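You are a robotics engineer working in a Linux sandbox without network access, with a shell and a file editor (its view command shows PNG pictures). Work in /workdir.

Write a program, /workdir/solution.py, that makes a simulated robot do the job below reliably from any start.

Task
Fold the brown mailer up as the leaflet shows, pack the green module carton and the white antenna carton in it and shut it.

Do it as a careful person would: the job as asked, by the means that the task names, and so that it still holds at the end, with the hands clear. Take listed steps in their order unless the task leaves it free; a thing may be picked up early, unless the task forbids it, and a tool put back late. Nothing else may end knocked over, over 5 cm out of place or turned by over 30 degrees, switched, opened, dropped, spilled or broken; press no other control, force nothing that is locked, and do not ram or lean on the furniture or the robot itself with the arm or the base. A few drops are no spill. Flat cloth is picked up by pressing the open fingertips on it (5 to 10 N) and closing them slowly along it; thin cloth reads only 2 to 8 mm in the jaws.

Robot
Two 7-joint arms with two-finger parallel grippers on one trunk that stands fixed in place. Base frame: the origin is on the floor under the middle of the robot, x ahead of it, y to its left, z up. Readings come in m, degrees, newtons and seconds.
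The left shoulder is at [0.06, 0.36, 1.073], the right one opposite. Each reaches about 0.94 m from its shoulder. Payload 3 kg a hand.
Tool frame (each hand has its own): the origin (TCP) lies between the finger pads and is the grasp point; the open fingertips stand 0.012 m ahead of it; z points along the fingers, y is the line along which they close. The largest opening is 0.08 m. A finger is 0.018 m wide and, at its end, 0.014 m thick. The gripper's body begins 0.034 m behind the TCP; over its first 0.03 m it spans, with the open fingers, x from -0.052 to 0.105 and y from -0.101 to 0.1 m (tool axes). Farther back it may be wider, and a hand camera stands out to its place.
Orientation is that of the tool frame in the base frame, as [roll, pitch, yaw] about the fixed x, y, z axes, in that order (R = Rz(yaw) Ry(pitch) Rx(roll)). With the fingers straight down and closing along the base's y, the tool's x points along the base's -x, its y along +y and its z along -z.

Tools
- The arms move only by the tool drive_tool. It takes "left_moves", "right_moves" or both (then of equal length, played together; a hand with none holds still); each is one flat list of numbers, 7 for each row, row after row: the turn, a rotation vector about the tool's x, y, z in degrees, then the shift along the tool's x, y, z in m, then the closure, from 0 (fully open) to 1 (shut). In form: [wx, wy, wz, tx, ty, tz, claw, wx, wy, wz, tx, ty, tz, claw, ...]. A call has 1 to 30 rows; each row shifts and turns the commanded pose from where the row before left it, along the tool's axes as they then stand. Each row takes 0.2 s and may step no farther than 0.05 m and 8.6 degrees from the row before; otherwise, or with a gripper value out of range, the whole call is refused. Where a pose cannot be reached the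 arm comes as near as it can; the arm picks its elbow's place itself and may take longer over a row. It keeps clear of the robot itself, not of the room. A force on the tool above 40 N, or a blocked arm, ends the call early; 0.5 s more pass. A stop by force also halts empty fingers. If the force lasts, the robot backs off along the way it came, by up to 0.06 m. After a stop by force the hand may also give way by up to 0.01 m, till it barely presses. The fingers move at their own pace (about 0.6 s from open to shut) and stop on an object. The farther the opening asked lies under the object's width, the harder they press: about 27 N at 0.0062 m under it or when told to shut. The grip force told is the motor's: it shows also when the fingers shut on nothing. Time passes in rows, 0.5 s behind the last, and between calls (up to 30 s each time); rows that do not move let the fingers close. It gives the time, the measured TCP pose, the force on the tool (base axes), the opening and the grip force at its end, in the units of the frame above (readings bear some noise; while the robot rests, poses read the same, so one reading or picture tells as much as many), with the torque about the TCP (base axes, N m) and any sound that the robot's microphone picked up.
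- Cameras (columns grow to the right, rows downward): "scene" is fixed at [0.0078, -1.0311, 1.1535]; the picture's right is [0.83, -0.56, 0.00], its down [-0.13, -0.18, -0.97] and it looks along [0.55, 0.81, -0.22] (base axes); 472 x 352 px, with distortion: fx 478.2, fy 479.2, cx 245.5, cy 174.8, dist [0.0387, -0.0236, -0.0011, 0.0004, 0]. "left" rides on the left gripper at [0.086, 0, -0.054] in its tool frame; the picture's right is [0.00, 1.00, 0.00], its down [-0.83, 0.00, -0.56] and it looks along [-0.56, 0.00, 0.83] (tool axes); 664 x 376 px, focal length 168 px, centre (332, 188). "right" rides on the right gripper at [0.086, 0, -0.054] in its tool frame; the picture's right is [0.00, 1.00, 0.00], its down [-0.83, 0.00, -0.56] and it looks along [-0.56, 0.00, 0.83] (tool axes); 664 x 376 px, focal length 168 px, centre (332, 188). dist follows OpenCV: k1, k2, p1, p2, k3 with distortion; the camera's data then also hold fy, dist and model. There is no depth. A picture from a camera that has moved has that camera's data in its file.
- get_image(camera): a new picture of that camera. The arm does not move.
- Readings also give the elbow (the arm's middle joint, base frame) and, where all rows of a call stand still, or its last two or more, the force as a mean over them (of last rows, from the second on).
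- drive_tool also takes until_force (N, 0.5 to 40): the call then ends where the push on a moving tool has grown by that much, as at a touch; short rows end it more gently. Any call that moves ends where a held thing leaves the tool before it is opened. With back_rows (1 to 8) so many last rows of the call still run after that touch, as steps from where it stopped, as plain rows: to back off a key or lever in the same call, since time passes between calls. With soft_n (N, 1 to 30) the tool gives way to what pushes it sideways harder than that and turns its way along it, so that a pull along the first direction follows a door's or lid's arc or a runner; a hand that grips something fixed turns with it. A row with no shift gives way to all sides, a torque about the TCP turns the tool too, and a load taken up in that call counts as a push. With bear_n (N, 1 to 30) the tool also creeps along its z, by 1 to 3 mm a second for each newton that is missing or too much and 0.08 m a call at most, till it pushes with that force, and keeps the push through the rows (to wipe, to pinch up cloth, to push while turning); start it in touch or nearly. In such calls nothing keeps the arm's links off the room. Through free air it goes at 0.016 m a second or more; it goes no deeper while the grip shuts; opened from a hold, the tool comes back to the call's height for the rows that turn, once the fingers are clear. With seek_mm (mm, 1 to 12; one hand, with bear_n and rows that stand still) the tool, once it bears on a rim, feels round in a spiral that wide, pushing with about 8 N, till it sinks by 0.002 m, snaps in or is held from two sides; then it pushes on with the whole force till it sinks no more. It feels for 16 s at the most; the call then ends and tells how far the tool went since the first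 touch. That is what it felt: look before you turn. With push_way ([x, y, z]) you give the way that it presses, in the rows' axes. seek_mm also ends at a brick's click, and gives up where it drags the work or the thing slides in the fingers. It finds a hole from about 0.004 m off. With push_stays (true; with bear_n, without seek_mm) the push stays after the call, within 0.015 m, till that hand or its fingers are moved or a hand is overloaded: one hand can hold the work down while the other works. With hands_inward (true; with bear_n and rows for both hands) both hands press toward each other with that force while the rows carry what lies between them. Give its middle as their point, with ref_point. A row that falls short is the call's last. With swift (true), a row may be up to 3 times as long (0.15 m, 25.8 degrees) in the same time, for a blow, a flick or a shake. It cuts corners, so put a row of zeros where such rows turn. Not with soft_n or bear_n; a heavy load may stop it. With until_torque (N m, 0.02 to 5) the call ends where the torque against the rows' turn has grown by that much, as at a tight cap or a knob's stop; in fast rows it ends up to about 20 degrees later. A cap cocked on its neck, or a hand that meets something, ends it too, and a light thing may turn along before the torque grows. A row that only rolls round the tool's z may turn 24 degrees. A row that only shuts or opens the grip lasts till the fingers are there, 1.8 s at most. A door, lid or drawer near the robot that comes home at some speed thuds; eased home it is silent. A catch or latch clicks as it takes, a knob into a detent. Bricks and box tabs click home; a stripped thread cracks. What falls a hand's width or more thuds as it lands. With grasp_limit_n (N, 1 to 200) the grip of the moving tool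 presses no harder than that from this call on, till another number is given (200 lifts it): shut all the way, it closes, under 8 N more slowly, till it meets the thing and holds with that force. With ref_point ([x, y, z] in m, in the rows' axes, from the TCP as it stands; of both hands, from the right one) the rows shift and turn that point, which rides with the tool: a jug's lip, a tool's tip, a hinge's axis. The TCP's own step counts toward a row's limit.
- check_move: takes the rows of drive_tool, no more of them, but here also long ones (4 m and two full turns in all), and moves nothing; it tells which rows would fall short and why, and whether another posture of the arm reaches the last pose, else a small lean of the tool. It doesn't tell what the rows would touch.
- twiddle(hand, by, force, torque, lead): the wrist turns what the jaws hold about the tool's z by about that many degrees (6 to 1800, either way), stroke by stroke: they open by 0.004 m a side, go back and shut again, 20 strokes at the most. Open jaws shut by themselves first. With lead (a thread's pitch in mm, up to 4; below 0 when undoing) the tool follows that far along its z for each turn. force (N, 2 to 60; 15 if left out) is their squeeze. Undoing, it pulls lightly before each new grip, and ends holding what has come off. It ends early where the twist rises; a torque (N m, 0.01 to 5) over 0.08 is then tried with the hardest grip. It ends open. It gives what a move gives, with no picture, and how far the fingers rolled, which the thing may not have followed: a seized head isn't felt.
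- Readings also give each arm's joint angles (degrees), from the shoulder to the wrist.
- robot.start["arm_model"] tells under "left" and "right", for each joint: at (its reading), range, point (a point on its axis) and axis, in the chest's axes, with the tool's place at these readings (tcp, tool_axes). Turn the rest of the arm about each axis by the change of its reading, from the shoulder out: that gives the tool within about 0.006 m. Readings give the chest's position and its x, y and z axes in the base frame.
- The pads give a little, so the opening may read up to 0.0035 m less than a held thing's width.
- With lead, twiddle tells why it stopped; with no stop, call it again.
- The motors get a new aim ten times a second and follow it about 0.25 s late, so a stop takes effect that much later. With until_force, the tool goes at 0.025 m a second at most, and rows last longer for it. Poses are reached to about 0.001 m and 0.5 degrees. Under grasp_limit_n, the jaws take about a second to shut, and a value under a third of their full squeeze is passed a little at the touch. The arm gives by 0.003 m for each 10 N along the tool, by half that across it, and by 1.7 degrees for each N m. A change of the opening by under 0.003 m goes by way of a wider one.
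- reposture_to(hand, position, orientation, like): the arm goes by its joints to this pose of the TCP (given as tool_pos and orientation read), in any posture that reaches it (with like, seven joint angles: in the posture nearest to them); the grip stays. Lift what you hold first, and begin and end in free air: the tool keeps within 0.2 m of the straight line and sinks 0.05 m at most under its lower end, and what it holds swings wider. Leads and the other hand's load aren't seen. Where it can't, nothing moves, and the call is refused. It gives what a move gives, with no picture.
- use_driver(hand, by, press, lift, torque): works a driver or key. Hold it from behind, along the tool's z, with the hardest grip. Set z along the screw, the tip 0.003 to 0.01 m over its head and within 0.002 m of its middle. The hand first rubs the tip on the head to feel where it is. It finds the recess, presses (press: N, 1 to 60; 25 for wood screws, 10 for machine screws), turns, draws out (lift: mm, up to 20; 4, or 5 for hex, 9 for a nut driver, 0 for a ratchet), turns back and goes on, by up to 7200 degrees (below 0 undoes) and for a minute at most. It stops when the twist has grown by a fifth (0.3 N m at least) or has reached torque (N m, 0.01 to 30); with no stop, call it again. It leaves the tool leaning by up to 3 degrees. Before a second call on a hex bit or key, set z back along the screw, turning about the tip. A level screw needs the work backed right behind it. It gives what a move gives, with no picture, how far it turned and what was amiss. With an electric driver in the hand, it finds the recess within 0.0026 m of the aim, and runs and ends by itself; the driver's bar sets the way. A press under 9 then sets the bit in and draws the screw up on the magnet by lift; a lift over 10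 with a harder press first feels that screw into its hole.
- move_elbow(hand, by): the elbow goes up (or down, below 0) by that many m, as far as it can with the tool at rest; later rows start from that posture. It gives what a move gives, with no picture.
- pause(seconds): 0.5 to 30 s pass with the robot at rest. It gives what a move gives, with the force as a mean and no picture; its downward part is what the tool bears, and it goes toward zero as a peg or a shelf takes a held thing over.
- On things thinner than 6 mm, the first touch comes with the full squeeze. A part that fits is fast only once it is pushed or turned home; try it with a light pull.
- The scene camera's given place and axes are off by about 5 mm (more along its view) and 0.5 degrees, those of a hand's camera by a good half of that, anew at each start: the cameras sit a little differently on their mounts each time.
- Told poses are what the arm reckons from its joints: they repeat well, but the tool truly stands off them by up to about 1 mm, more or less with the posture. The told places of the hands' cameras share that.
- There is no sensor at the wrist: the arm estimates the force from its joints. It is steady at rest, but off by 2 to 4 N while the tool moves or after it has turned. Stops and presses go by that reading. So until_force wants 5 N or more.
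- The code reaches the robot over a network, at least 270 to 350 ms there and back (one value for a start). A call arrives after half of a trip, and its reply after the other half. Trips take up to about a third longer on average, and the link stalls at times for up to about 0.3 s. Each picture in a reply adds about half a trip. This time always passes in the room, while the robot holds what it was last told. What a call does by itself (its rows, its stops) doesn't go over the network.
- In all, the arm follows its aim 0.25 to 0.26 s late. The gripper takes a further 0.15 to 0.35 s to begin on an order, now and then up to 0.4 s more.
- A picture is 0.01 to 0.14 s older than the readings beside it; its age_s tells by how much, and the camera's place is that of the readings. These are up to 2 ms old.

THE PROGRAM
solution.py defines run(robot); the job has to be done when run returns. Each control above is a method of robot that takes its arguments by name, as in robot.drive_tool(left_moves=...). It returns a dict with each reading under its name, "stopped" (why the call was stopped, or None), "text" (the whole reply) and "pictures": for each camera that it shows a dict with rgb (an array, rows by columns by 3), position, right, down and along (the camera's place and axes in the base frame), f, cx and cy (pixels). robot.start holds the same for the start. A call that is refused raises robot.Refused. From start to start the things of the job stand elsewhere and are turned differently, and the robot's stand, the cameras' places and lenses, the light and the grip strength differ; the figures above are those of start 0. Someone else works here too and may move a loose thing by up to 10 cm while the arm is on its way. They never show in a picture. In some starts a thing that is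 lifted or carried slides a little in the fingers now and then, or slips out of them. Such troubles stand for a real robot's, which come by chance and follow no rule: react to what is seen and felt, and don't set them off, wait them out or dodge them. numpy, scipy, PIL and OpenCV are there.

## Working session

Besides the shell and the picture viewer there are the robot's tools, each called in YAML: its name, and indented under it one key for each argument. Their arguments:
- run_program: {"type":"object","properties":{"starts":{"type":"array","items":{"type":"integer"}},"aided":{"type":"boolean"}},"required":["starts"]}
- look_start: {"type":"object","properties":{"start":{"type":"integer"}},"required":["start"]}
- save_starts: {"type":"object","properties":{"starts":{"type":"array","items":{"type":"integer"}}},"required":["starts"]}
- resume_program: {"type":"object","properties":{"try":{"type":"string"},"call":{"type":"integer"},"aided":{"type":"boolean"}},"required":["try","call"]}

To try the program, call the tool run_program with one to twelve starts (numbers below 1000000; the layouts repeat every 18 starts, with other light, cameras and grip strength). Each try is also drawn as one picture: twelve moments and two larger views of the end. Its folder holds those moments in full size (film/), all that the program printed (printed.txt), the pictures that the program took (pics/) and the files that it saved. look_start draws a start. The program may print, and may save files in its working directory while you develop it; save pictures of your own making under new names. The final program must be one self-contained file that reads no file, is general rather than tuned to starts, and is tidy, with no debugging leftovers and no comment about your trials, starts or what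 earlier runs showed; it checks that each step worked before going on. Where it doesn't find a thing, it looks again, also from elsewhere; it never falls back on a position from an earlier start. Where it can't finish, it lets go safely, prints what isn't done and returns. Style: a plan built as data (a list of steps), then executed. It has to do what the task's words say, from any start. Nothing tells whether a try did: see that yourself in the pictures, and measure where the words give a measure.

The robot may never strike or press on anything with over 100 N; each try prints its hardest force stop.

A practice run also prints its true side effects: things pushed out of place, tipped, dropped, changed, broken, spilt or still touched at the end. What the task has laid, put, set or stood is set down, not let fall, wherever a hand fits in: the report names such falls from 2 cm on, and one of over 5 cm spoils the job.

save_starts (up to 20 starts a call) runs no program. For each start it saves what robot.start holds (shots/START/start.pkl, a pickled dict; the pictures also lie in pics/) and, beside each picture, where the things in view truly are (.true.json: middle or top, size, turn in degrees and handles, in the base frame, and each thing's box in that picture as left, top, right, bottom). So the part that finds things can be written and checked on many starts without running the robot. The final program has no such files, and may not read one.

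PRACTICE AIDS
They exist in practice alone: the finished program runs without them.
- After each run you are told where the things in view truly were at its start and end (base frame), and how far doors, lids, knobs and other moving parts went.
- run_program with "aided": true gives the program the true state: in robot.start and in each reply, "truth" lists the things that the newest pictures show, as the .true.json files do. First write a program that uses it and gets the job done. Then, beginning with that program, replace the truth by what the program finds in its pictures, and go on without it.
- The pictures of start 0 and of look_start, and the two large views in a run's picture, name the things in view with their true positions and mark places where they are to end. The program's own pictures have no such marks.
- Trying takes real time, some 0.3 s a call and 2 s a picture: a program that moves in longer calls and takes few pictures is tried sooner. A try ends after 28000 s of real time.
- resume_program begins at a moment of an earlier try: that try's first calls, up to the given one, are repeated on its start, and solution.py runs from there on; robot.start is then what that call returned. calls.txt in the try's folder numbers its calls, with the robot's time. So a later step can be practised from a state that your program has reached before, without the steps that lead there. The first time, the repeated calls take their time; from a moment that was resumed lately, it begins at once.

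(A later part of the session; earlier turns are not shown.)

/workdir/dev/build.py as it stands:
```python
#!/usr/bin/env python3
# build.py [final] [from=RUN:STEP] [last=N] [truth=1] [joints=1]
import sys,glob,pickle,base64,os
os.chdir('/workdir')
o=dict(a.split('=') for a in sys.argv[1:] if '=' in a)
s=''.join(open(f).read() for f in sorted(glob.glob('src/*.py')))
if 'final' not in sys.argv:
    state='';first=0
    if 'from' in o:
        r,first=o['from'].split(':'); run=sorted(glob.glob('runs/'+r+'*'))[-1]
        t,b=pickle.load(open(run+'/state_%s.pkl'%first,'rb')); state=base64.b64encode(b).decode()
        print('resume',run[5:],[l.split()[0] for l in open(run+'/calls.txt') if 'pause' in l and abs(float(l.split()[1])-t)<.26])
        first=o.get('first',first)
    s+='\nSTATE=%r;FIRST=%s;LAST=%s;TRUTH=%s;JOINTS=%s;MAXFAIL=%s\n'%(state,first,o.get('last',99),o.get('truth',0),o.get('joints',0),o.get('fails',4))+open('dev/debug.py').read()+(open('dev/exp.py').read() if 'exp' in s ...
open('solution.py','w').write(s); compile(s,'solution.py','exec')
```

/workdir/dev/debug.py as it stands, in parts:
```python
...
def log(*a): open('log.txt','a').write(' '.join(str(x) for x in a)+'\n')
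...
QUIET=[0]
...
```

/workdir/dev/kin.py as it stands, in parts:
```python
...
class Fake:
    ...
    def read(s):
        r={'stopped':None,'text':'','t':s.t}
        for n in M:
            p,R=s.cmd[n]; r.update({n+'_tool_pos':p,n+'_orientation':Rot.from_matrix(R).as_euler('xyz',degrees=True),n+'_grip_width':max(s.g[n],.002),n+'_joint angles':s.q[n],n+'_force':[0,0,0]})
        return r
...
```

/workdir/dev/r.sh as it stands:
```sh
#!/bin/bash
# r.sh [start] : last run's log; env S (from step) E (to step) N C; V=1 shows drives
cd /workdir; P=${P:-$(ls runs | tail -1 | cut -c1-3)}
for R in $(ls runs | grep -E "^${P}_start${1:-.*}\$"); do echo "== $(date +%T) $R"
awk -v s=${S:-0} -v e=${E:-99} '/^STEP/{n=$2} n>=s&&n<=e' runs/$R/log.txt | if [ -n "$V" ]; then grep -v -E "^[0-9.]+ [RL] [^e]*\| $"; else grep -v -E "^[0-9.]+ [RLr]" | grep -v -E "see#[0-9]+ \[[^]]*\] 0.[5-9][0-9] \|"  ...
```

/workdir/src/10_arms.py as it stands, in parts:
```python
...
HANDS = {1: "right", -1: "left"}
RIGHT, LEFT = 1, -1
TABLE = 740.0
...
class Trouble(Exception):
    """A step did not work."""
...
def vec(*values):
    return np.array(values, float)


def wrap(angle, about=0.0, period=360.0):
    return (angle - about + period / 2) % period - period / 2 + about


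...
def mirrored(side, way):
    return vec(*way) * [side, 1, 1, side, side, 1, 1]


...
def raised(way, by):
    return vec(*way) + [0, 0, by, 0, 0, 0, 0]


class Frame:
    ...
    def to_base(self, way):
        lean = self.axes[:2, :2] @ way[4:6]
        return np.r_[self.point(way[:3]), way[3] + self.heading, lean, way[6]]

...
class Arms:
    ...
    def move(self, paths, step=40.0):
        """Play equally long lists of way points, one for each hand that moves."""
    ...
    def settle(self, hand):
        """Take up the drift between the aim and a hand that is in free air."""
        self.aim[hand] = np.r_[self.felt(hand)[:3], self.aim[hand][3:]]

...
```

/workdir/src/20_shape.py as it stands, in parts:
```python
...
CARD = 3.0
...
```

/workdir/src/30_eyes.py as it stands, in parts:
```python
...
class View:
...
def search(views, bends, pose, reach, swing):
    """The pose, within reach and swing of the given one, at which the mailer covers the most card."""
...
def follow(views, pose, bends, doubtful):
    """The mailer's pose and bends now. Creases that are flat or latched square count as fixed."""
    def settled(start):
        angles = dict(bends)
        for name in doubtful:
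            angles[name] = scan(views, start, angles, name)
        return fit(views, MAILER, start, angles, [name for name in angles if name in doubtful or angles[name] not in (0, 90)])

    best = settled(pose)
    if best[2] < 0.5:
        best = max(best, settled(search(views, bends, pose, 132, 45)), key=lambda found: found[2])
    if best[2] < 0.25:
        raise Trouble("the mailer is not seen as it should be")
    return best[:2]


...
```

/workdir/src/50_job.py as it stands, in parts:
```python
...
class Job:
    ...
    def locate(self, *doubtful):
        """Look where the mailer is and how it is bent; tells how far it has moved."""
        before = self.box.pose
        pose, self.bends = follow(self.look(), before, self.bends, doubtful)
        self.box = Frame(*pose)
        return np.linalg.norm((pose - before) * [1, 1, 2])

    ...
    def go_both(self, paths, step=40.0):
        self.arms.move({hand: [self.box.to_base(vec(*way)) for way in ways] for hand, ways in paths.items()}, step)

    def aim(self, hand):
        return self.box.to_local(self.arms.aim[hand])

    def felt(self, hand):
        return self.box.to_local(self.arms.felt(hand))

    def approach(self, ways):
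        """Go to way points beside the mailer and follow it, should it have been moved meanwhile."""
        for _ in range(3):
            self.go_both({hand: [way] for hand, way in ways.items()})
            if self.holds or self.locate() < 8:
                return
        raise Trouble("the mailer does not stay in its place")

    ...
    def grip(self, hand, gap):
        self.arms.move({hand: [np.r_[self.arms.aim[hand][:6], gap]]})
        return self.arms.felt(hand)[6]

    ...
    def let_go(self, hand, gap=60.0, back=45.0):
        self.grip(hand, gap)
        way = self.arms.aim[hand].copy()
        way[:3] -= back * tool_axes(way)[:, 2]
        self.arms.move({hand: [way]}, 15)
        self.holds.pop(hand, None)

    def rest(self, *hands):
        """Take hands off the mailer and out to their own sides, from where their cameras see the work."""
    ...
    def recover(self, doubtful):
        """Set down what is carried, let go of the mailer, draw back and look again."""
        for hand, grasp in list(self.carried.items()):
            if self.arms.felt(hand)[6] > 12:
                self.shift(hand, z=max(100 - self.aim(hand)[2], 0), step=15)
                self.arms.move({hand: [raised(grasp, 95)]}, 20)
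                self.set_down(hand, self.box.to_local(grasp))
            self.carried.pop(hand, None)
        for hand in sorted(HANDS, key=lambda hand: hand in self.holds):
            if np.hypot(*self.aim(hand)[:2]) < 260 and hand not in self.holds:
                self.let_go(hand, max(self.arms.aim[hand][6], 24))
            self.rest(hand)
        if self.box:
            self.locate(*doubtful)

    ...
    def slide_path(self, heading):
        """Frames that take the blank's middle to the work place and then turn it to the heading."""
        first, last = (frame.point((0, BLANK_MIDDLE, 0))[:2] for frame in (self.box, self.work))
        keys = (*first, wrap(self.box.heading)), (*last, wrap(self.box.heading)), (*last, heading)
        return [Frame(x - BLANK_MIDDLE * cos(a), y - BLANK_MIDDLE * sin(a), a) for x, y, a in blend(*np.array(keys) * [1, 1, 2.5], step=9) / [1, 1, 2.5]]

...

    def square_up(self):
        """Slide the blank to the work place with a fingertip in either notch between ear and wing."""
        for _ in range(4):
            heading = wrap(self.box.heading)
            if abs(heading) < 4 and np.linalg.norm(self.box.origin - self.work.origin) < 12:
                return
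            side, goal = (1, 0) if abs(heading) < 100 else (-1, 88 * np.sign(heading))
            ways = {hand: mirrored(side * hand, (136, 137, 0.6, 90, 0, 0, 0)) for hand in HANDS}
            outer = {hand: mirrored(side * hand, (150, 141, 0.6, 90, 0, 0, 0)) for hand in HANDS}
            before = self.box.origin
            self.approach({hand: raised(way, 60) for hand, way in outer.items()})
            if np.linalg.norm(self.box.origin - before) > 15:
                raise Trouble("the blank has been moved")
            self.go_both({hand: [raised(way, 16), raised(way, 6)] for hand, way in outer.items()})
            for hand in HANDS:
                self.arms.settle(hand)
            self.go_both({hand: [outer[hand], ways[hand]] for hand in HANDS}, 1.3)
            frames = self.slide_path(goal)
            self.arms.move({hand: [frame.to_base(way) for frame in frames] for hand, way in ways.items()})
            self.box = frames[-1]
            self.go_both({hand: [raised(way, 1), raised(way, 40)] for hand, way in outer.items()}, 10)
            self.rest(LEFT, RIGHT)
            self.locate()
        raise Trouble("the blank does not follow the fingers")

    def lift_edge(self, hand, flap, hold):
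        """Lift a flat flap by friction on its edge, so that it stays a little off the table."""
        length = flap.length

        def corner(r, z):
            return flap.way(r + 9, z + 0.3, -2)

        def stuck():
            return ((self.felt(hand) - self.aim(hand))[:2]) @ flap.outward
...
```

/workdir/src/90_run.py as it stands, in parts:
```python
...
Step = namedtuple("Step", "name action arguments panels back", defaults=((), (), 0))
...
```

```bash
cd /workdir && P=061 V=1 S=2 E=2 N=40 C=260 dev/r.sh 1; P=061 V=1 S=2 E=2 N=22 C=260 dev/r.sh 7; cat dev/kin.py
```

```text
== 05:15:45 061_start1
159.3 L -292 -14 170 -58 -17 -11 80 err [ 0.7 -0.5 -1.3] |  stops so far: 6, the hardest at 40 N
   see#14 [423.5  28.3 -16.5] 0.74 ERR [-0.5  3.1 -0.6] | 
STEP 2 lay the blank square 165.5
167.5 R 150 141 61 90 0 0 0 L -150 141 61 -90 0 0 0 err [ 0.3 -1.  -1.4] |  stops so far: 6, the hardest at 40 N
   see#17 [423.6  26.4 -15.9] 0.80 | 
170.6 R 150 141 7 90 0 0 0 L -150 141 7 -90 0 0 0 err [ 0.3 -0.7 -1.5] |  stops so far: 6, the hardest at 40 N
174.8 R 136 137 1 90 0 0 0 L -136 137 1 -90 0 0 0 |  stops so far: 6, the hardest at 40 N
177.2 R 117 182 1 106 0 0 0 L -145 108 1 -74 0 0 0 | box=(425,18,742,-4,0) stops so far: 6, the hardest at 40 N
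179.3 R 150 141 41 90 0 0 0 L -150 141 41 -90 0 0 0 |  stops so far: 6, the hardest at 40 N
181.5 L -300 130 170 -90 -20 0 80 R 300 130 170 90 20 0 80 err [-0.9  0.6  1.3] |  stops so far: 6, the hardest at 40 N
   see#18 [424.5  19.4  -4.1] 0.95 | 
185.3 R 150 141 61 90 0 0 0 L -150 141 61 -90 0 0 0 |  stops so far: 6, the hardest at 40 N
   see#19 [424.5  19.   -4.1] 0.80 | 
188.3 R 150 141 7 90 0 0 0 err [-1.2  0.6  0.7] L -150 141 7 -90 0 0 0 |  stops so far: 6, the hardest at 40 N
192.8 R 136 137 1 90 0 0 0 L -136 137 1 -90 0 0 0 |  stops so far: 6, the hardest at 40 N
194.7 R 144 153 1 94 0 0 0 L -127 134 1 -86 0 0 0 | box=(426,14,742,-4,0) stops so far: 6, the hardest at 40 N
196.7 R 150 141 41 90 0 0 0 L -150 141 41 -90 0 0 0 |  stops so far: 6, the hardest at 40 N
198.9 L -300 130 170 -90 -20 0 80 R 300 130 170 90 20 0 80 |  stops so far: 6, the hardest at 40 N
   see#20 [426.1  15.1  -3.6] 0.94 | 
202.3 R 150 141 61 90 0 0 0 L -150 141 61 -90 0 0 0 |  stops so far: 6, the hardest at 40 N
   see#21 [426.1  14.6  -3.6] 0.80 | 
205.3 R 150 141 7 90 0 0 0 L -150 141 7 -90 0 0 0 |  stops so far: 6, the hardest at 40 N
209.5 R 136 137 1 90 0 0 0 L -136 137 1 -90 0 0 0 |  stops so far: 6, the hardest at 40 N
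211.1 R 141 150 1 94 0 0 0 L -130 133 1 -86 0 0 0 | box=(427,12,742,-3,0) stops so far: 6, the hardest at 40 N
213.1 R 150 141 41 90 0 0 0 L -150 141 41 -90 0 0 0 |  stops so far: 6, the hardest at 40 N
215.4 L -300 130 170 -90 -20 0 80 R 300 130 170 90 20 0 80 |  stops so far: 6, the hardest at 40 N
217.0 reposture -1 [ 0.2 -0.2 -0.3  0.1  0.2  0.1] [3, 6, -1, 135, 31, 42, -112]
   see#22 [426.7  12.7  -3.1] 0.94 | 
220.3 R 150 141 61 90 0 0 0 L -150 141 61 -90 0 0 0 |  stops so far: 6, the hardest at 40 N
   see#23 [426.8  12.5  -3.1] 0.80 | 
223.3 R 150 141 7 90 0 0 0 L -150 141 7 -90 0 0 0 |  stops so far: 6, the hardest at 40 N
227.5 R 136 137 1 90 0 0 0 L -136 137 1 -90 0 0 0 |  stops so far: 6, the hardest at 40 N
229.1 R 141 148 1 93 0 0 0 L -131 133 1 -87 0 0 0 | box=(428,10,742,-3,0) stops so far: 6, the hardest at 40 N
231.2 R 150 141 41 90 0 0 0 L -150 141 41 -90 0 0 0 |  stops so far: 6, the hardest at 40 N
233.6 L -300 130 170 -90 -20 0 80 R 300 130 170 90 20 0 80 |  stops so far: 6, the hardest at 40 N
   see#24 [427.4  11.3  -2.8] 0.94 | 
FAIL Trouble('the blank does not follow the fingers') [[4, 6, -2, 135, 31, 42, -112], [3, 6, 0, 136, 31, 42, -112]]
   snap 74 
   see#25 [427.4  11.4  -2.8] 0.94 | 
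STEP 2 lay the blank square 242.6
== 05:15:45 061_start7
   see#16 [576.7 -44.5 148.8] 0.70 | 
147.7 R -150 141 7 -90 0 0 0 L 150 141 7 -270 0 0 0 err [ 0.1 -1.5 -0.8] |  stops so far: 3, the hardest at 40 N
152.1 R -136 137 1 -90 0 0 0 err [-10.    3.3  -0.1  -0.6   1.3  -0.4] L 136 137 1 -270 0 0 0 |  stops so far: 3, the hardest at 40 N
155.1 R 16 226 1 -151 0 0 0 err [-101.   -31.5    0.    39.6   -0.    -0.1] L 149 -11 1 -331 0 0 0 err [ 18.9 105.5   0.6  39.1  -0.1   0.1] w3.1 | box=(566,-37,742,129,0) stops so far: 4, the hardest at 40 N stopped in row 11 (left hand): the force on the too
FAIL Trouble('stopped in row 11 (left hand): the force on the tool passed its limit at 40 N (the readings are from after the stop); the commanded pose is now the measured one' [[27, 36, -4, 122, 6, 23, -125], [60, 27, -8, 142, 18, 12, -3]]
   snap 52 
158.2 R -84 194 1 -111 0 0 24 w21.4 |  stops so far: 4, the hardest at 40 N
159.8 R -85 194 46 -111 0 0 24 err [-1.2 -1.3  0. ] | box=(566,-39,742,129,0) stops so far: 4, the hardest at 40 N
163.1 R -227 -118 170 -59 -17 -10 80 |  stops so far: 4, the hardest at 40 N
165.1 reposture 1 [ 0.5 -0.3 -0.3 -0.2  0.2 -0.2] [2, 6, 0, 135, 31, 42, -112]
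166.9 L 168 94 1 -292 0 0 24 | box=(649,-53,742,152,0) stops so far: 4, the hardest at 40 N
168.5 L 168 94 46 -292 0 0 24 |  stops so far: 4, the hardest at 40 N
171.7 L 286 193 170 -239 17 10 80 |  stops so far: 4, the hardest at 40 N
   see#17 [649.6 -52.1 151.4] 0.83 | 
STEP 2 lay the blank square 178.7
181.7 R -150 141 61 -90 0 0 0 L 150 141 61 -270 0 0 0 |  stops so far: 4, the hardest at 40 N
   see#20 [649.8 -52.8 151.4] 0.70 | 
185.7 R -150 141 7 -90 0 0 0 L 150 141 7 -270 0 0 0 |  stops so far: 4, the hardest at 40 N
190.0 R -136 137 1 -90 0 0 0 L 136 137 1 -270 0 0 0 |  stops so far: 4, the hardest at 40 N
193.4 R -1 293 1 -153 0 0 0 err [-140.8  -63.     0.8   58.6    0.     0. ] L 121 50 1 -333 0 0 0 err [  7.6 158.1   0.7  58.5  -0.   -0.3] | box=(574,-26,742,148,0) stops so far: 5, the hardest at 40 N stopped in row 13 (left hand): the force on the tool pass
FAIL Trouble('stopped in row 13 (left hand): the force on the tool passed its limit at 40 N (the readings are from after the stop); the commanded pose is now the measured one' [[30, 31, -5, 132, 8, 18, -106], [44, 24, -1, 147, 3, 9, -16]]
   snap 64 
# offline arm model: FK/IK, fake robot, clearance to panels
import pickle,glob,numpy as np
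from scipy.spatial.transform import Rotation as Rot
np.set_printoptions(precision=1,suppress=True,linewidth=200)
M=pickle.load(open('/workdir/shots/0/start.pkl','rb'))['arm_model']
def fk(n,q):
    m=M[n]; R=np.eye(3); t=np.array([0,0,1.073]); P=[];A=[]
    for p,a,d in zip(np.array(m['point']),np.array(m['axis']),np.radians(np.array(q)-m['at'])):
        P.append(R@p+t);A.append(R@a); r=Rot.from_rotvec(a*d).as_matrix(); t=t+R@(p-r@p); R=R@r
    return R@m['tcp']+t,R@np.array(m['tool_axes']).T,np.array(P),np.array(A)
def ik(n,q,p,R,it=12):
    q=np.array(q,float); lo,hi=np.array(M[n]['range']).T
    for i in range(it):
        x,X,P,A=fk(n,q); e=np.r_[p-x,Rot.from_matrix(R@X.T).as_rotvec()*.3]
        J=np.vstack([np.cross(A,x-P).T,A.T*.3]); Ji=J.T@np.linalg.inv(J@J.T+1e-4*np.eye(6))
        z=np.zeros(7); z[2]=-np.radians(q[2])*.3
        d=Ji@e+(np.eye(7)-Ji@J)@z*(i<it-3)
        q=np.clip(q+np.clip(np.degrees(d),-8,8),lo,hi)
    return q,np.linalg.norm(e)*1000
class Fake:
    Refused=RuntimeError
    def __init__(s,q=None):
        s.q=q or {n:np.array([3,8,0,136,31,41,-112.]) for n in M}; s.cmd={n:fk(n,s.q[n])[:2] for n in M}; s.g={n:.08 for n in M}; s.t=0; s.hook=None; s.say=True
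    def read(s):
        r={'stopped':None,'text':'','t':s.t}
        for n in M:
            p,R=s.cmd[n]; r.update({n+'_tool_pos':p,n+'_orientation':Rot.from_matrix(R).as_euler('xyz',degrees=True),n+'_grip_width':max(s.g[n],.002),n+'_joint angles':s.q[n],n+'_force':[0,0,0]})
        return r
    def pause(s,seconds): s.t+=seconds+.4; return s.read()
    def reposture_to(s,hand,position,orientation,like):
        s.cmd[hand]=np.array(position),Rot.from_euler('xyz',orientation,degrees=True).as_matrix(); s.q[hand]=ik(hand,like,*s.cmd[hand],60)[0]
        if s.say: print('  reposture',hand)
        return s.read()
    def drive_tool(s,**k):
        rows={n:np.reshape(k[n+'_moves'],(-1,7)) for n in M if n+'_moves' in k}; Q={n:[] for n in rows}; E=0; out=[]
        for i in range(len(next(iter(rows.values())))):
            for n,r in rows.items():
                p,R=s.cmd[n]; s.cmd[n]=p+R@r[i,3:6],R@Rot.from_rotvec(r[i,:3],degrees=True).as_matrix(); s.g[n]=.08*(1-r[i,6])
                s.q[n],e=ik(n,s.q[n],*s.cmd[n]); Q[n].append(s.q[n]); E=max(E,e)
            s.t+=.2
            if s.hook: out.append(s.hook(s))
        s.t+=.9
        for n in rows:
            q=np.array(Q[n]); lo,hi=np.array(M[n]['range']).T; m=np.minimum(q-lo,hi-q).min(0)
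            s.margin=min(getattr(s,'margin',(99,)),(round(m.min()),n[0]+'J%d'%(m.argmin()+1))); s.sing=min(getattr(s,'sing',99),np.abs(q[:,5]).min()); s.E=max(getattr(s,'E',0),E); s.jump=max(getattr(s,'jump',0),np.abs(np.diff(q,axis=0)).max() if len(q)>1 else 0)
            if s.say: print('%5.1f'%s.t,n[0],np.round(s.q[n]).astype(int),'margin J%d %d'%(m.argmin()+1,m.min()),'ERR %.0f'%E if E>1 else '',min(out) if out else '')
        return s.read()
def parts(n,q,gap):
    """solid parts: boxes (name,centre,R,half) and capsules (name,a,b,r), mm"""
    x,X,P,A=fk(n,q); tip=x*1000+12*X[:,2]; P=P*1000; B=lambda nm,c,h:(nm,tip+X@c,X,np.array(h,float)); T=lambda *c:tip+X@c
    boxes=[B('finger',(0,k*(gap/2+7),-9),(9,7,9)) for k in(1,-1)]+[B('finger2',(0,k*(gap/2+16),-35),(10,14,12)) for k in(1,-1)]+[B('body',(0,0,-58),(21,100,12)),B('body2',(0,0,-90),(31,102,22))]
    caps=[('cam',T(90,0,-72),T(50,0,-100),13),('j7',T(0,0,-125),T(0,0,-220),48),('j6',P[5]-A[5]*20,P[5]+A[5]*20,58),('fore',P[3],P[4],55)]
    return boxes,caps
def clearance(pts,n,q,gap,skip=()):
    b,c=parts(n,q,gap); o=[]
    for nm,ce,R,h in b:
        d=np.abs((pts-ce)@R)-h; o.append(((np.linalg.norm(np.maximum(d,0),axis=1)+np.minimum(d.max(1),0)).min(),nm))
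    for nm,a,e,r in c:
        t=np.clip((pts-a)@(e-a)/((e-a)@(e-a)),0,1); o.append((np.linalg.norm(pts-a-t[:,None]*(e-a),axis=1).min()-r,nm))
    d,nm=min(x for x in o if x[1] not in skip); return round(d),nm
def lib():
    g={}; exec(''.join(open(f).read() for f in sorted(glob.glob('/workdir/src/*.py'))),g)
    g.update(log=lambda *a:0,snap=lambda *a:0,F=lambda *a:0); g['Job'].locate=lambda s,*a,**k:0
    return g
def cloud(g,box,angles,skip=()):
    import cv2
    out={}; pl=dict(zip(g['PANELS'],g['MAILER'].placements(box.pose,angles)))
    for n,(_,_,_,o) in g['PANELS'].items():
        if n in skip: continue
        o=np.array(o,float); e=np.vstack([np.linspace(a,b,int(np.linalg.norm(b-a)/4)+2) for a,b in zip(o,np.roll(o,-1,0))])
        G=[(u,v) for u in np.arange(o[:,0].min(),o[:,0].max(),7) for v in np.arange(o[:,1].min(),o[:,1].max(),7) if cv2.pointPolygonTest(o.astype('f4'),(u,v),False)>0]
        p=np.vstack([e]+([G] if G else [])); R,t=pl[n]; out[n]=p@R[:,:2].T+t
    return out
def watch(r,g,box,angles,hands=('right',),skip=(),parts_skip=()):
    C=cloud(g,box,angles,skip)
    r.hook=lambda s:min((*clearance(p,h,s.q[h],s.g[h]*1000,parts_skip),str(n)) for n,p in C.items() for h in hands)
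```

View /workdir/start0/pics/000_scene.png

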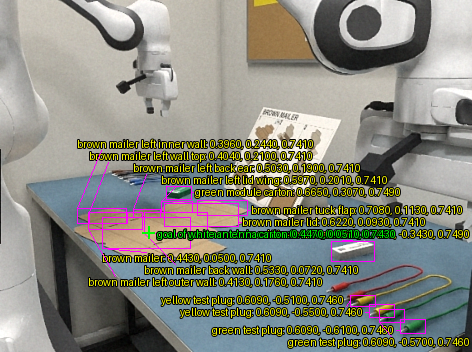

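```bash
cd /workdir && for s in 1 14 7 11; do echo == $s; grep -B1 "stopped in row" runs/061_start$s/log.txt | grep -v ^FAIL | grep -v '^--' | sed 's/stops so far: [0-9]*, the hardest at 40 N//' | cut -c1-300; done; sed -i 's/if not l.startswith((.left.,.right.,.t:.,.chest.))/if not l.startswith(("left","right","t:","chest","stops so"))/' dev/debug.py; grep -c "stops so" dev/debug.py
```

```text
== 1
73.2 R 136 137 1 90 0 0 0 L -136 137 1 -90 0 0 0 | 
76.5 R -51 149 1 128 0 0 0 err [109.8 -51.4  -0.4 -37.8   0.   -0. ] L -266 -19 1 -52 0 0 0 err [ 48.8 115.9  -0.4 -37.9  -0.2   0.1] | box=(419,-9,742,-34,0)  stopped in row 13 (right hand): the force on the tool passed its limit at 40 N (the readings are fro
   snap 17 
79.9 R 58 97 0 90 0 0 24 err [0.1 2.  3.2] w7.6 | box=(416,0,742,-37,0)  stopped in row 1 (right hand): the force on the tool passed its limit at 40 N (the readings are from
109.0 R 136 137 1 90 0 0 0 L -136 137 1 -90 0 0 0 |  
111.9 R 14 202 1 128 0 0 0 err [ 54.8 -36.3  -0.2 -23.7  -0.3   0.1] L -201 34 1 -52 0 0 0 err [  7.   66.3   0.1 -24.    0.   -0. ] | box=(434,21,742,-24,0)  stopped in row 11 (right hand): the force on the tool passed its limit at 40 N (the readings are fro
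   snap 29 
114.9 R 69 165 0 104 0 0 24 err [-0.5  1.6  3. ] w15.1 | box=(426,25,742,-25,0)  stopped in row 1 (right hand): the force on the tool passed its limit at 40 N (the readings are from
141.4 R 136 137 1 90 0 0 0 L -136 137 1 -90 0 0 0 |  
144.1 R 73 225 1 122 0 0 0 err [ 37.7 -27.2   1.4 -17.4  -0.3   0. ] w8.1 L -157 79 1 -58 0 0 0 err [  5.5  46.3   0.7 -16.8  -0.3  -0.2] | box=(434,28,742,-19,0)  stopped in row 10 (right hand): the force on the tool passed its limit at 40 N (the readings are fro
150.8 R 216 306 170 122 17 11 80 err [-0.2  1.4 -1.5] |  
152.2 L -151 126 1 -74 0 0 24 err [-0.2  1.4  1.9] w7.6 | box=(424,25,742,-16,0)  stopped in row 1 (left hand): the force on the tool passed its limit at 40 N (the readings are from 
275.6 R 58 -131 2 0 0 2 0 err [ 0.3 -1.5 -0.9] |  
277.3 R 58 -106 47 0 0 2 0 err [  1.4 -24.  -41.7] L 48 16 -1 -180 0 27 0 err [0.6 5.6 8.8] w10.1 | box=(430,10,741,-2,0)  stopped in row 5 (left hand): the force on the tool passed its limit at 40 N (the readings are from 
== 14
71.6 R -136 137 1 -90 0 0 0 L 136 137 1 -270 0 0 0 | 
77.6 R -207 149 1 -128 0 0 0 err [-47.  -27.2   0.1  19.    0.5  -0.2] L 7 -20 1 -308 0 0 0 err [-2.5 52.  -0.2 18.8  0.1 -0.3] | box=(537,-38,742,132,0)  stopped in row 26 (right hand): the force on the tool passed its limit at 40 N (the readings are fro
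107.9 R -136 137 1 -90 0 0 0 L 136 137 1 -270 0 0 0 |  
111.7 R -39 232 1 -140 0 0 0 err [-43.5 -11.8   0.   16.2   0.1  -0.1] w0.8 L 134 22 1 -320 0 0 0 err [ 8.4 43.8  0.6 15.8 -0.4 -0.2] | box=(515,-53,742,107,0)  stopped in row 15 (right hand): the force on the tool passed its limit at 40 N (the readings are fro
166.9 R 136 137 1 90 0 0 0 L -136 137 1 -90 0 0 0 |  
173.1 R 64 -77 1 -2 0 0 0 err [28.3 20.9 -0.3 12.8 -0.1 -0.1] L 73 195 1 -182 0 0 0 err [-31.8  16.5   0.1  13.2  -0.1   0.1] | box=(429,-29,741,16,0)  stopped in row 27 (left hand): the force on the tool passed its limit at 40 N (the readings are from
== 7
46.6 R -136 137 1 -90 0 0 0 err [1.2 0.5 0.5] L 136 137 1 -270 0 0 0 | 
50.2 R -38 265 1 -151 0 0 0 err [-121.6  -50.     0.6   49.8    0.     0. ] L 92 27 1 -331 0 0 0 err [ 12.5 133.7   0.5  49.6  -0.1  -0.1] | box=(578,-29,742,141,0)  stopped in row 14 (left hand): the force on the tool passed its limit at 40 N (the readings are from
80.5 R -136 137 1 -90 0 0 0 L 136 137 1 -270 0 0 0 |  
84.6 R 8 267 1 -158 0 0 0 err [-114.5  -24.3    0.3   43.    -0.1    0. ] L 109 14 1 -338 0 0 0 err [ 31.4 112.9   1.   43.1  -0.3  -0.4] w1.8 | box=(576,-34,742,135,0)  stopped in row 17 (left hand): the force on the tool passed its limit at 40 N (the readings are from
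114.2 R -136 137 1 -90 0 0 0 L 136 137 1 -270 0 0 0 |  
117.1 R -9 271 1 -152 0 0 0 err [-141.1  -70.2    0.9   59.9    0.1    0.2] L 119 30 1 -332 0 0 0 err [  1.4 162.4   1.4  60.2   0.    0.2] w8.5 | box=(574,-25,742,150,0)  stopped in row 10 (left hand): the force on the tool passed its limit at 40 N (the readings are from
152.1 R -136 137 1 -90 0 0 0 err [-10.    3.3  -0.1  -0.6   1.3  -0.4] L 136 137 1 -270 0 0 0 |  
155.1 R 16 226 1 -151 0 0 0 err [-101.   -31.5    0.    39.6   -0.    -0.1] L 149 -11 1 -331 0 0 0 err [ 18.9 105.5   0.6  39.1  -0.1   0.1] w3.1 | box=(566,-37,742,129,0)  stopped in row 11 (left hand): the force on the tool passed its limit at 40 N (the readings are from
190.0 R -136 137 1 -90 0 0 0 L 136 137 1 -270 0 0 0 |  
193.4 R -1 293 1 -153 0 0 0 err [-140.8  -63.     0.8   58.6    0.     0. ] L 121 50 1 -333 0 0 0 err [  7.6 158.1   0.7  58.5  -0.   -0.3] | box=(574,-26,742,148,0)  stopped in row 13 (left hand): the force on the tool passed its limit at 40 N (the readings are from
== 11
99.3 R 150 141 7 90 0 0 0 L -150 141 7 -90 0 0 0 | 
103.8 R 136 137 1 90 0 0 0 L -136 137 1 -90 0 0 0 |   stopped in row 17 (right hand): the force on the tool passed its limit at 40 N (the readings are fro
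135.4 R 150 141 7 90 0 0 0 L -150 141 7 -90 0 0 0 |  
139.1 R 136 137 1 90 0 0 0 err [6.7 1.7 0.7] w14.0 L -136 137 1 -90 0 0 0 err [-6.3  1.7 -0.3] |   stopped in row 15 (right hand): the force on the tool passed its limit at 40 N (the readings are fro
169.3 R 136 137 1 90 0 0 0 L -136 137 1 -90 0 0 0 |  
174.0 R 73 258 1 150 0 0 0 err [ 83.1 -20.8   1.1 -31.   -0.2   0.1] w5.6 L -63 23 1 -30 0 0 0 err [-20.8  82.7   0.3 -31.2   0.1  -0. ] | box=(481,44,742,-34,0)  stopped in row 20 (right hand): the force on the tool passed its limit at 40 N (the readings are fro
203.9 R 136 137 1 90 0 0 0 L -136 137 1 -90 0 0 0 |  
205.7 R 45 265 1 139 0 0 0 err [  98.8 -107.     0.5  -49.5    0.1    0.1] w1.8 L -133 59 1 -41 0 0 0 err [  4.7  98.8  -0.3 -49.2  -0.   -0.1] | box=(478,78,742,-50,0)  stopped in row 5 (right hand): the force on the tool passed its limit at 40 N (the readings are from
239.2 R 136 137 1 90 0 0 0 err [0.6 1.2 0.6] L -136 137 1 -90 0 0 0 err [ 1.2  0.6 -0.1] |  
240.9 R 16 274 1 147 0 0 0 err [ 121.3 -121.4    1.2  -56.6    0.1    0.2] L -133 47 1 -33 0 0 0 err [ -0.2 105.7   0.7 -56.8   0.1  -0.2] | box=(478,91,742,-57,0)  stopped in row 5 (right hand): the force on the tool passed its limit at 40 N (the readings are from
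1
```

```bash
cd /workdir && cat dev/exp.py; grep -m1 "stopped in row" runs/061_start11/printed.txt; ls runs/061_start11; grep -n -m3 -A1 "stopped" runs/061_start11/calls.txt | cut -c1-300
```

```text
def _survey(j):
    out=[]
    def shot():
        R=[j.robot.get_image(camera=c) for c in ('left','right','scene')]
        out.append(dict(pics={c:r['pictures'][c] for c,r in zip(('left','right','scene'),R)},truth=sum((things(r) for r in R),[]),reading={k:v for k,v in j.arms.reading.items() if k not in('truth','pictures')}))
    j.rest(LEFT,RIGHT); shot()
    for way in ((600,-190,TABLE+150,145,0,0,80),(430,-210,TABLE+250,0,0,0,80)):
        j.arms.move({h:[mirrored_base(h,way)] for h in HANDS}); shot()
    pickle.dump(out,open('looks.pkl','wb'))
PLAN=[('s',_survey,())]
Trouble in 'lay the blank square': stopped in row 17 (right hand): the force on the tool passed its limit at 40 N (the readings are from after the stop); the commanded pose is now the measured one
calls.txt
film
film.png
log.txt
looks.pkl
pics
printed.txt
solution.py
state_0.pkl
state_1.pkl
state_2.pkl
```

```bash
cd /workdir && cat > dev/exp.py <<'E'
def _exp(j):
    QUIET[0]=1
    j.rest(RIGHT); A=j.arms
    def W(x,z,yaw,gap,lean=0): return vec(x,-245,TABLE+z,yaw,0,lean,gap)
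    for yaw,lean in ((0,0),(90,0),(90,-6)):
      for gap in (0,6):
        A.move({1:[W(430,30,yaw,gap,lean)]}); A.settle(1)
        for z in (1.5,0.3,-1):
            o=[]
            x=430
            for k in range(4):
                try:
                    A.move({1:[W(x,6,yaw,gap,lean)]}); A.move({1:[W(x,z,yaw,gap,lean)]},1.3)
                    x=1000-x
                    A.move({1:[W(x,z,yaw,gap,lean)]},9); o.append('ok%.1f'%(A.felt(1)[2]-TABLE))
                except Trouble as e:
                    o.append('STOP(%s w%.1f z%.1f)'%(str(e)[11:17],A.felt(1)[6],A.felt(1)[2]-TABLE))
            log(yaw,lean,gap,z,*o)
            try: A.move({1:[W(430,10,yaw,gap,lean)]})
            except Trouble: pass
PLAN=[Step('exp',_exp)]
E
python3 dev/build.py exp
```

```text
(no output)
```

run_program:
  starts: [0]
  aided: true

```text
start 0: the program ran to its end; ended at 491 s after 245 calls; force stops 24, the hardest at 40 N; side effects: none; picture: runs/062_start0/film.png
truly, at the start (base frame, m): brown mailer middle [0.443, 0.05, 0.741], turned -77.0 degrees; green module carton middle [0.665, 0.307, 0.749], turned -151.0 degrees; brown mailer inside top [0.447, 0.051, 0.743], turned -77.0 degrees; white antenna carton middle [0.76, -0.343, 0.749], turned 175.0 degrees; brown mailer left lid wing middle [0.597, 0.201, 0.741], turned to 0.0 degrees (shut 90.0, open 0.0); brown mailer left back ear middle [0.503, 0.19, 0.741], turned to 0.0 degrees (shut 90.0, open 0.0); green test plug middle [0.609, -0.61, 0.746], turned 90.0 degrees; green test plug middle [0.609, -0.57, 0.746], turned 90.0 degrees; brown mailer lid middle [0.622, 0.093, 0.741], turned to -0.0 degrees (shut 90.0, open 0.0); brown mailer back wall middle [0.533, 0.072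, 0.741], turned to -0.0 degrees (shut 90.0, open 0.0); brown mailer left outer wall middle [0.413, 0.176, 0.741], turned to 0.0 degrees (shut 90.0, open 0.0); yellow test plug middle [0.609, -0.55, 0.746], turned 90.0 degrees; brown mailer left wall top middle [0.404, 0.21, 0.741], turned to 0.0 degrees (shut 90.0, open 0.0); brown mailer left inner wall middle [0.396, 0.244, 0.741], turned to 0.0 degrees (shut 90.0, open 0.0); brown mailer tuck flap middle [0.708, 0.113, 0.741], turned to -0.0 degrees (shut 90.0, open 0.0); yellow test plug middle [0.609, -0.51, 0.746], turned 90.0 degrees
truly, at the end (base frame, m): brown mailer middle [0.443, 0.05, 0.741], turned -77.0 degrees; green module carton middle [0.665, 0.307, 0.749], turned -151.0 degrees; brown mailer inside top [0.447, 0.051, 0.743], turned -77.0 degrees; white antenna carton middle [0.76, -0.343, 0.749], turned 175.0 degrees; brown mailer right inner wall middle [0.489, -0.144, 0.741], turned to 0.0 degrees (shut 90.0, open 0.0); brown mailer right wall top middle [0.481, -0.11, 0.741], turned to 0.0 degrees (shut 90.0, open 0.0); brown mailer right front ear middle [0.382, -0.09, 0.741], turned to -0.0 degrees (shut 90.0, open 0.0); brown mailer right outer wall middle [0.473, -0.076, 0.741], turned to 0.0 degrees (shut 90.0, open 0.0); brown mailer right back ear middle [0.56, -0.048, 0.741], turned to 0.0 degrees (shut 90.0, open 0.0); red test plug middle [0.609, -0.45, 0.746], turned 90.0 degrees; brown mailer left lid wing middle [0.597, 0.201, 0.741], turned to 0.0 degrees (shut 90.0, open 0.0); brown mailer front wall middle [0.353, 0.028, 0.741], turned to 0.0 degrees (shut 90.0, open 0.0); brown mailer left back ear middle [0.503, 0.19, 0.741], turned to 0.0 degrees (shut 90.0, open 0.0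); red test plug middle [0.609, -0.49, 0.746], turned 90.0 degrees; brown mailer lid middle [0.622, 0.093, 0.741], turned to -0.0 degrees (shut 90.0, open 0.0); brown mailer back wall middle [0.533, 0.072, 0.741], turned to -0.0 degrees (shut 90.0, open 0.0)
truly, parts that move: brown mailer left lid wing turns from 90 (shut) to 0 (open) degrees: 0 at the start, 0 to 0 on the way, 0 at the end; brown mailer left back ear turns from 90 (shut) to 0 (open) degrees: 0 at the start, 0 to 0 on the way, 0 at the end; brown mailer lid turns from 90 (shut) to 0 (open) degrees: -0 at the start, -0 to -0 on the way, -0 at the end; brown mailer back wall turns from 90 (shut) to 0 (open) degrees: -0 at the start, -0 to -0 on the way, -0 at the end; brown mailer left outer wall turns from 90 (shut) to 0 (open) degrees: 0 at the start, 0 to 0 on the way, 0 at the end; brown mailer left wall top turns from 90 (shut) to 0 (open) degrees: 0 at the start, 0 to 0 on the way, 0 at the end; brown mailer left inner wall turns from 90 (shut) to 0 (open) degrees: 0 at the start, 0 to 0 on the way, 0 at the end; brown mailer tuck flap turns from 90 (shut) to 0 (open) degrees: -0 at the start, -0 to -0 on the way, -0 at the end
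The mailer is folded, packed and shut.
```

```bash
cd /workdir && cat runs/$(ls runs | tail -1)/log.txt | cut -c1-200
```

```text
STEP 0 exp 2.5
7.9 reposture 1 [ 0.1  0.4 -0.1 -0.1 -0.   0. ] [1, 6, 1, 136, 31, 42, -112]
0 0 0 1.5 ok1.6 ok1.6 ok1.9 ok2.1
0 0 0 0.3 ok0.7 ok1.4 ok1.3 ok1.4
0 0 0 -1 STOP(row 5  w14.0 z0.7) STOP(row 16 w0.0 z0.3) STOP(row 2  w0.0 z0.2) ok0.2
0 0 6 1.5 ok1.5 ok2.0 ok1.7 ok2.1
0 0 6 0.3 ok0.6 ok1.3 ok0.7 ok1.2
0 0 6 -1 STOP(row 4  w6.0 z0.4) STOP(row 14 w6.0 z0.2) STOP(row 4  w6.0 z0.3) STOP(row 13 w6.0 z0.3)
90 0 0 1.5 ok1.6 ok1.6 ok1.7 ok1.3
90 0 0 0.3 STOP(row 7  w4.5 z0.3) ok1.0 ok1.3 ok1.3
90 0 0 -1 STOP(row 3  w0.1 z0.1) ok0.2 STOP(row 2  w0.0 z0.2) ok0.2
90 0 6 1.5 ok1.9 ok2.0 ok1.6 ok2.1
90 0 6 0.3 ok1.2 ok1.7 ok0.7 ok2.0
90 0 6 -1 STOP(row 13 w6.0 z0.0) ok0.3 STOP(row 4  w5.9 z0.2) ok0.2
90 -6 0 1.5 STOP(row 2  w0.0 z1.3) ok1.5 STOP(row 8  w0.0 z1.1) ok1.6
90 -6 0 0.3 STOP(row 5  w0.0 z1.4) ok1.2 STOP(row 2  w0.1 z1.2) ok1.3
90 -6 0 -1 STOP(row 2  w0.0 z1.6) ok1.3 STOP(row 2  w0.0 z1.1) ok1.2
90 -6 6 1.5 STOP(row 4  w6.0 z1.2) ok1.7 ok1.6 ok1.7
90 -6 6 0.3 STOP(row 5  w6.0 z1.0) STOP(row 8  w6.0 z1.1) STOP(row 4  w6.0 z1.2) ok1.3
90 -6 6 -1 STOP(row 3  w6.0 z1.3) ok1.1 STOP(row 3  w6.0 z1.1) ok1.3
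STEP 1 end 490.4
```

```bash
cd /workdir
python3 - <<'E'
import re
p='/workdir/src/50_job.py'; s=open(p).read()
a=s.index('    def square_up(self):'); b=s.index('    def lift_edge(')
s=s[:a]+'''    def slide(self, height):
        """Move the blank with a fingertip in either notch between ear and wing; tells if they got there."""
        heading, before = wrap(self.box.heading), self.box.origin
        side, goal = (1, 0) if abs(heading) < 100 else (-1, 88 * np.sign(heading))
        wide, loose, snug = ({hand: mirrored(side * hand, (u, v, height, 90, 0, 0, 0)) for hand in HANDS}
                             for u, v in ((148, 140), (136, 137), (132.5, 135)))
        self.approach({hand: raised(wide[hand], 60) for hand in HANDS})
        if np.linalg.norm(self.box.origin - before) > 15:
            raise Trouble("the blank has been moved")
        self.go_both({hand: [raised(wide[hand], 16), raised(wide[hand], 5)] for hand in HANDS})
        for hand in HANDS:
            self.arms.settle(hand)
        frames, arrived = self.slide_path(goal), True
        try:
            self.go_both({hand: [wide[hand], loose[hand]] for hand in HANDS}, 2)
            self.arms.move({hand: [frame.to_base(loose[hand]) for frame in frames] + [frames[-1].to_base(snug[hand])]
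                            for hand in HANDS})
        except Trouble:
            arrived = False
        self.box = min(frames, key=lambda frame: sum(
            np.linalg.norm((frame.to_base(loose[hand]) - self.arms.aim[hand])[:3]) for hand in HANDS))
        self.go_both({hand: [raised(loose[hand], 1), raised(wide[hand], 4), raised(wide[hand], 40)] for hand in HANDS}, 10)
        self.rest(LEFT, RIGHT)
        self.locate()
        return arrived

    def square_up(self):
        """Slide the blank to the work place; fingertips that catch on the table go higher the next time."""
        height = CARD / 2
        for _ in range(7):
            if abs(wrap(self.box.heading)) < 5 and np.linalg.norm(self.box.origin - self.work.origin) < 16:
                return
            height = np.clip(height + (-0.3 if self.slide(height) else 0.4), 0.8, 2.4)
        raise Trouble("the blank does not follow the fingers")

'''+s[b:]
s=s.replace('''                self.let_go(hand, max(self.arms.aim[hand][6], 24))
''','''                gap = self.arms.aim[hand][6]
                self.let_go(hand, 30 if self.grip(hand, gap) > gap + 1 else gap)
''')
open(p,'w').write(s)
p='/workdir/src/30_eyes.py'; s=open(p).read()
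s=s.replace('''    if best[2] < 0.5:
        best = max(best, settled(search(views, bends, pose, 132, 45)), key=lambda found: found[2])
''','''    for enough, swing in ((0.5, 45), (0.3, 180)):
        if best[2] < enough:
            best = max(best, settled(search(views, bends, pose, 132, swing)), key=lambda found: found[2])
''')
open(p,'w').write(s)
E
python3 dev/build.py truth=1 fails=4
```

```text
(no output)
```

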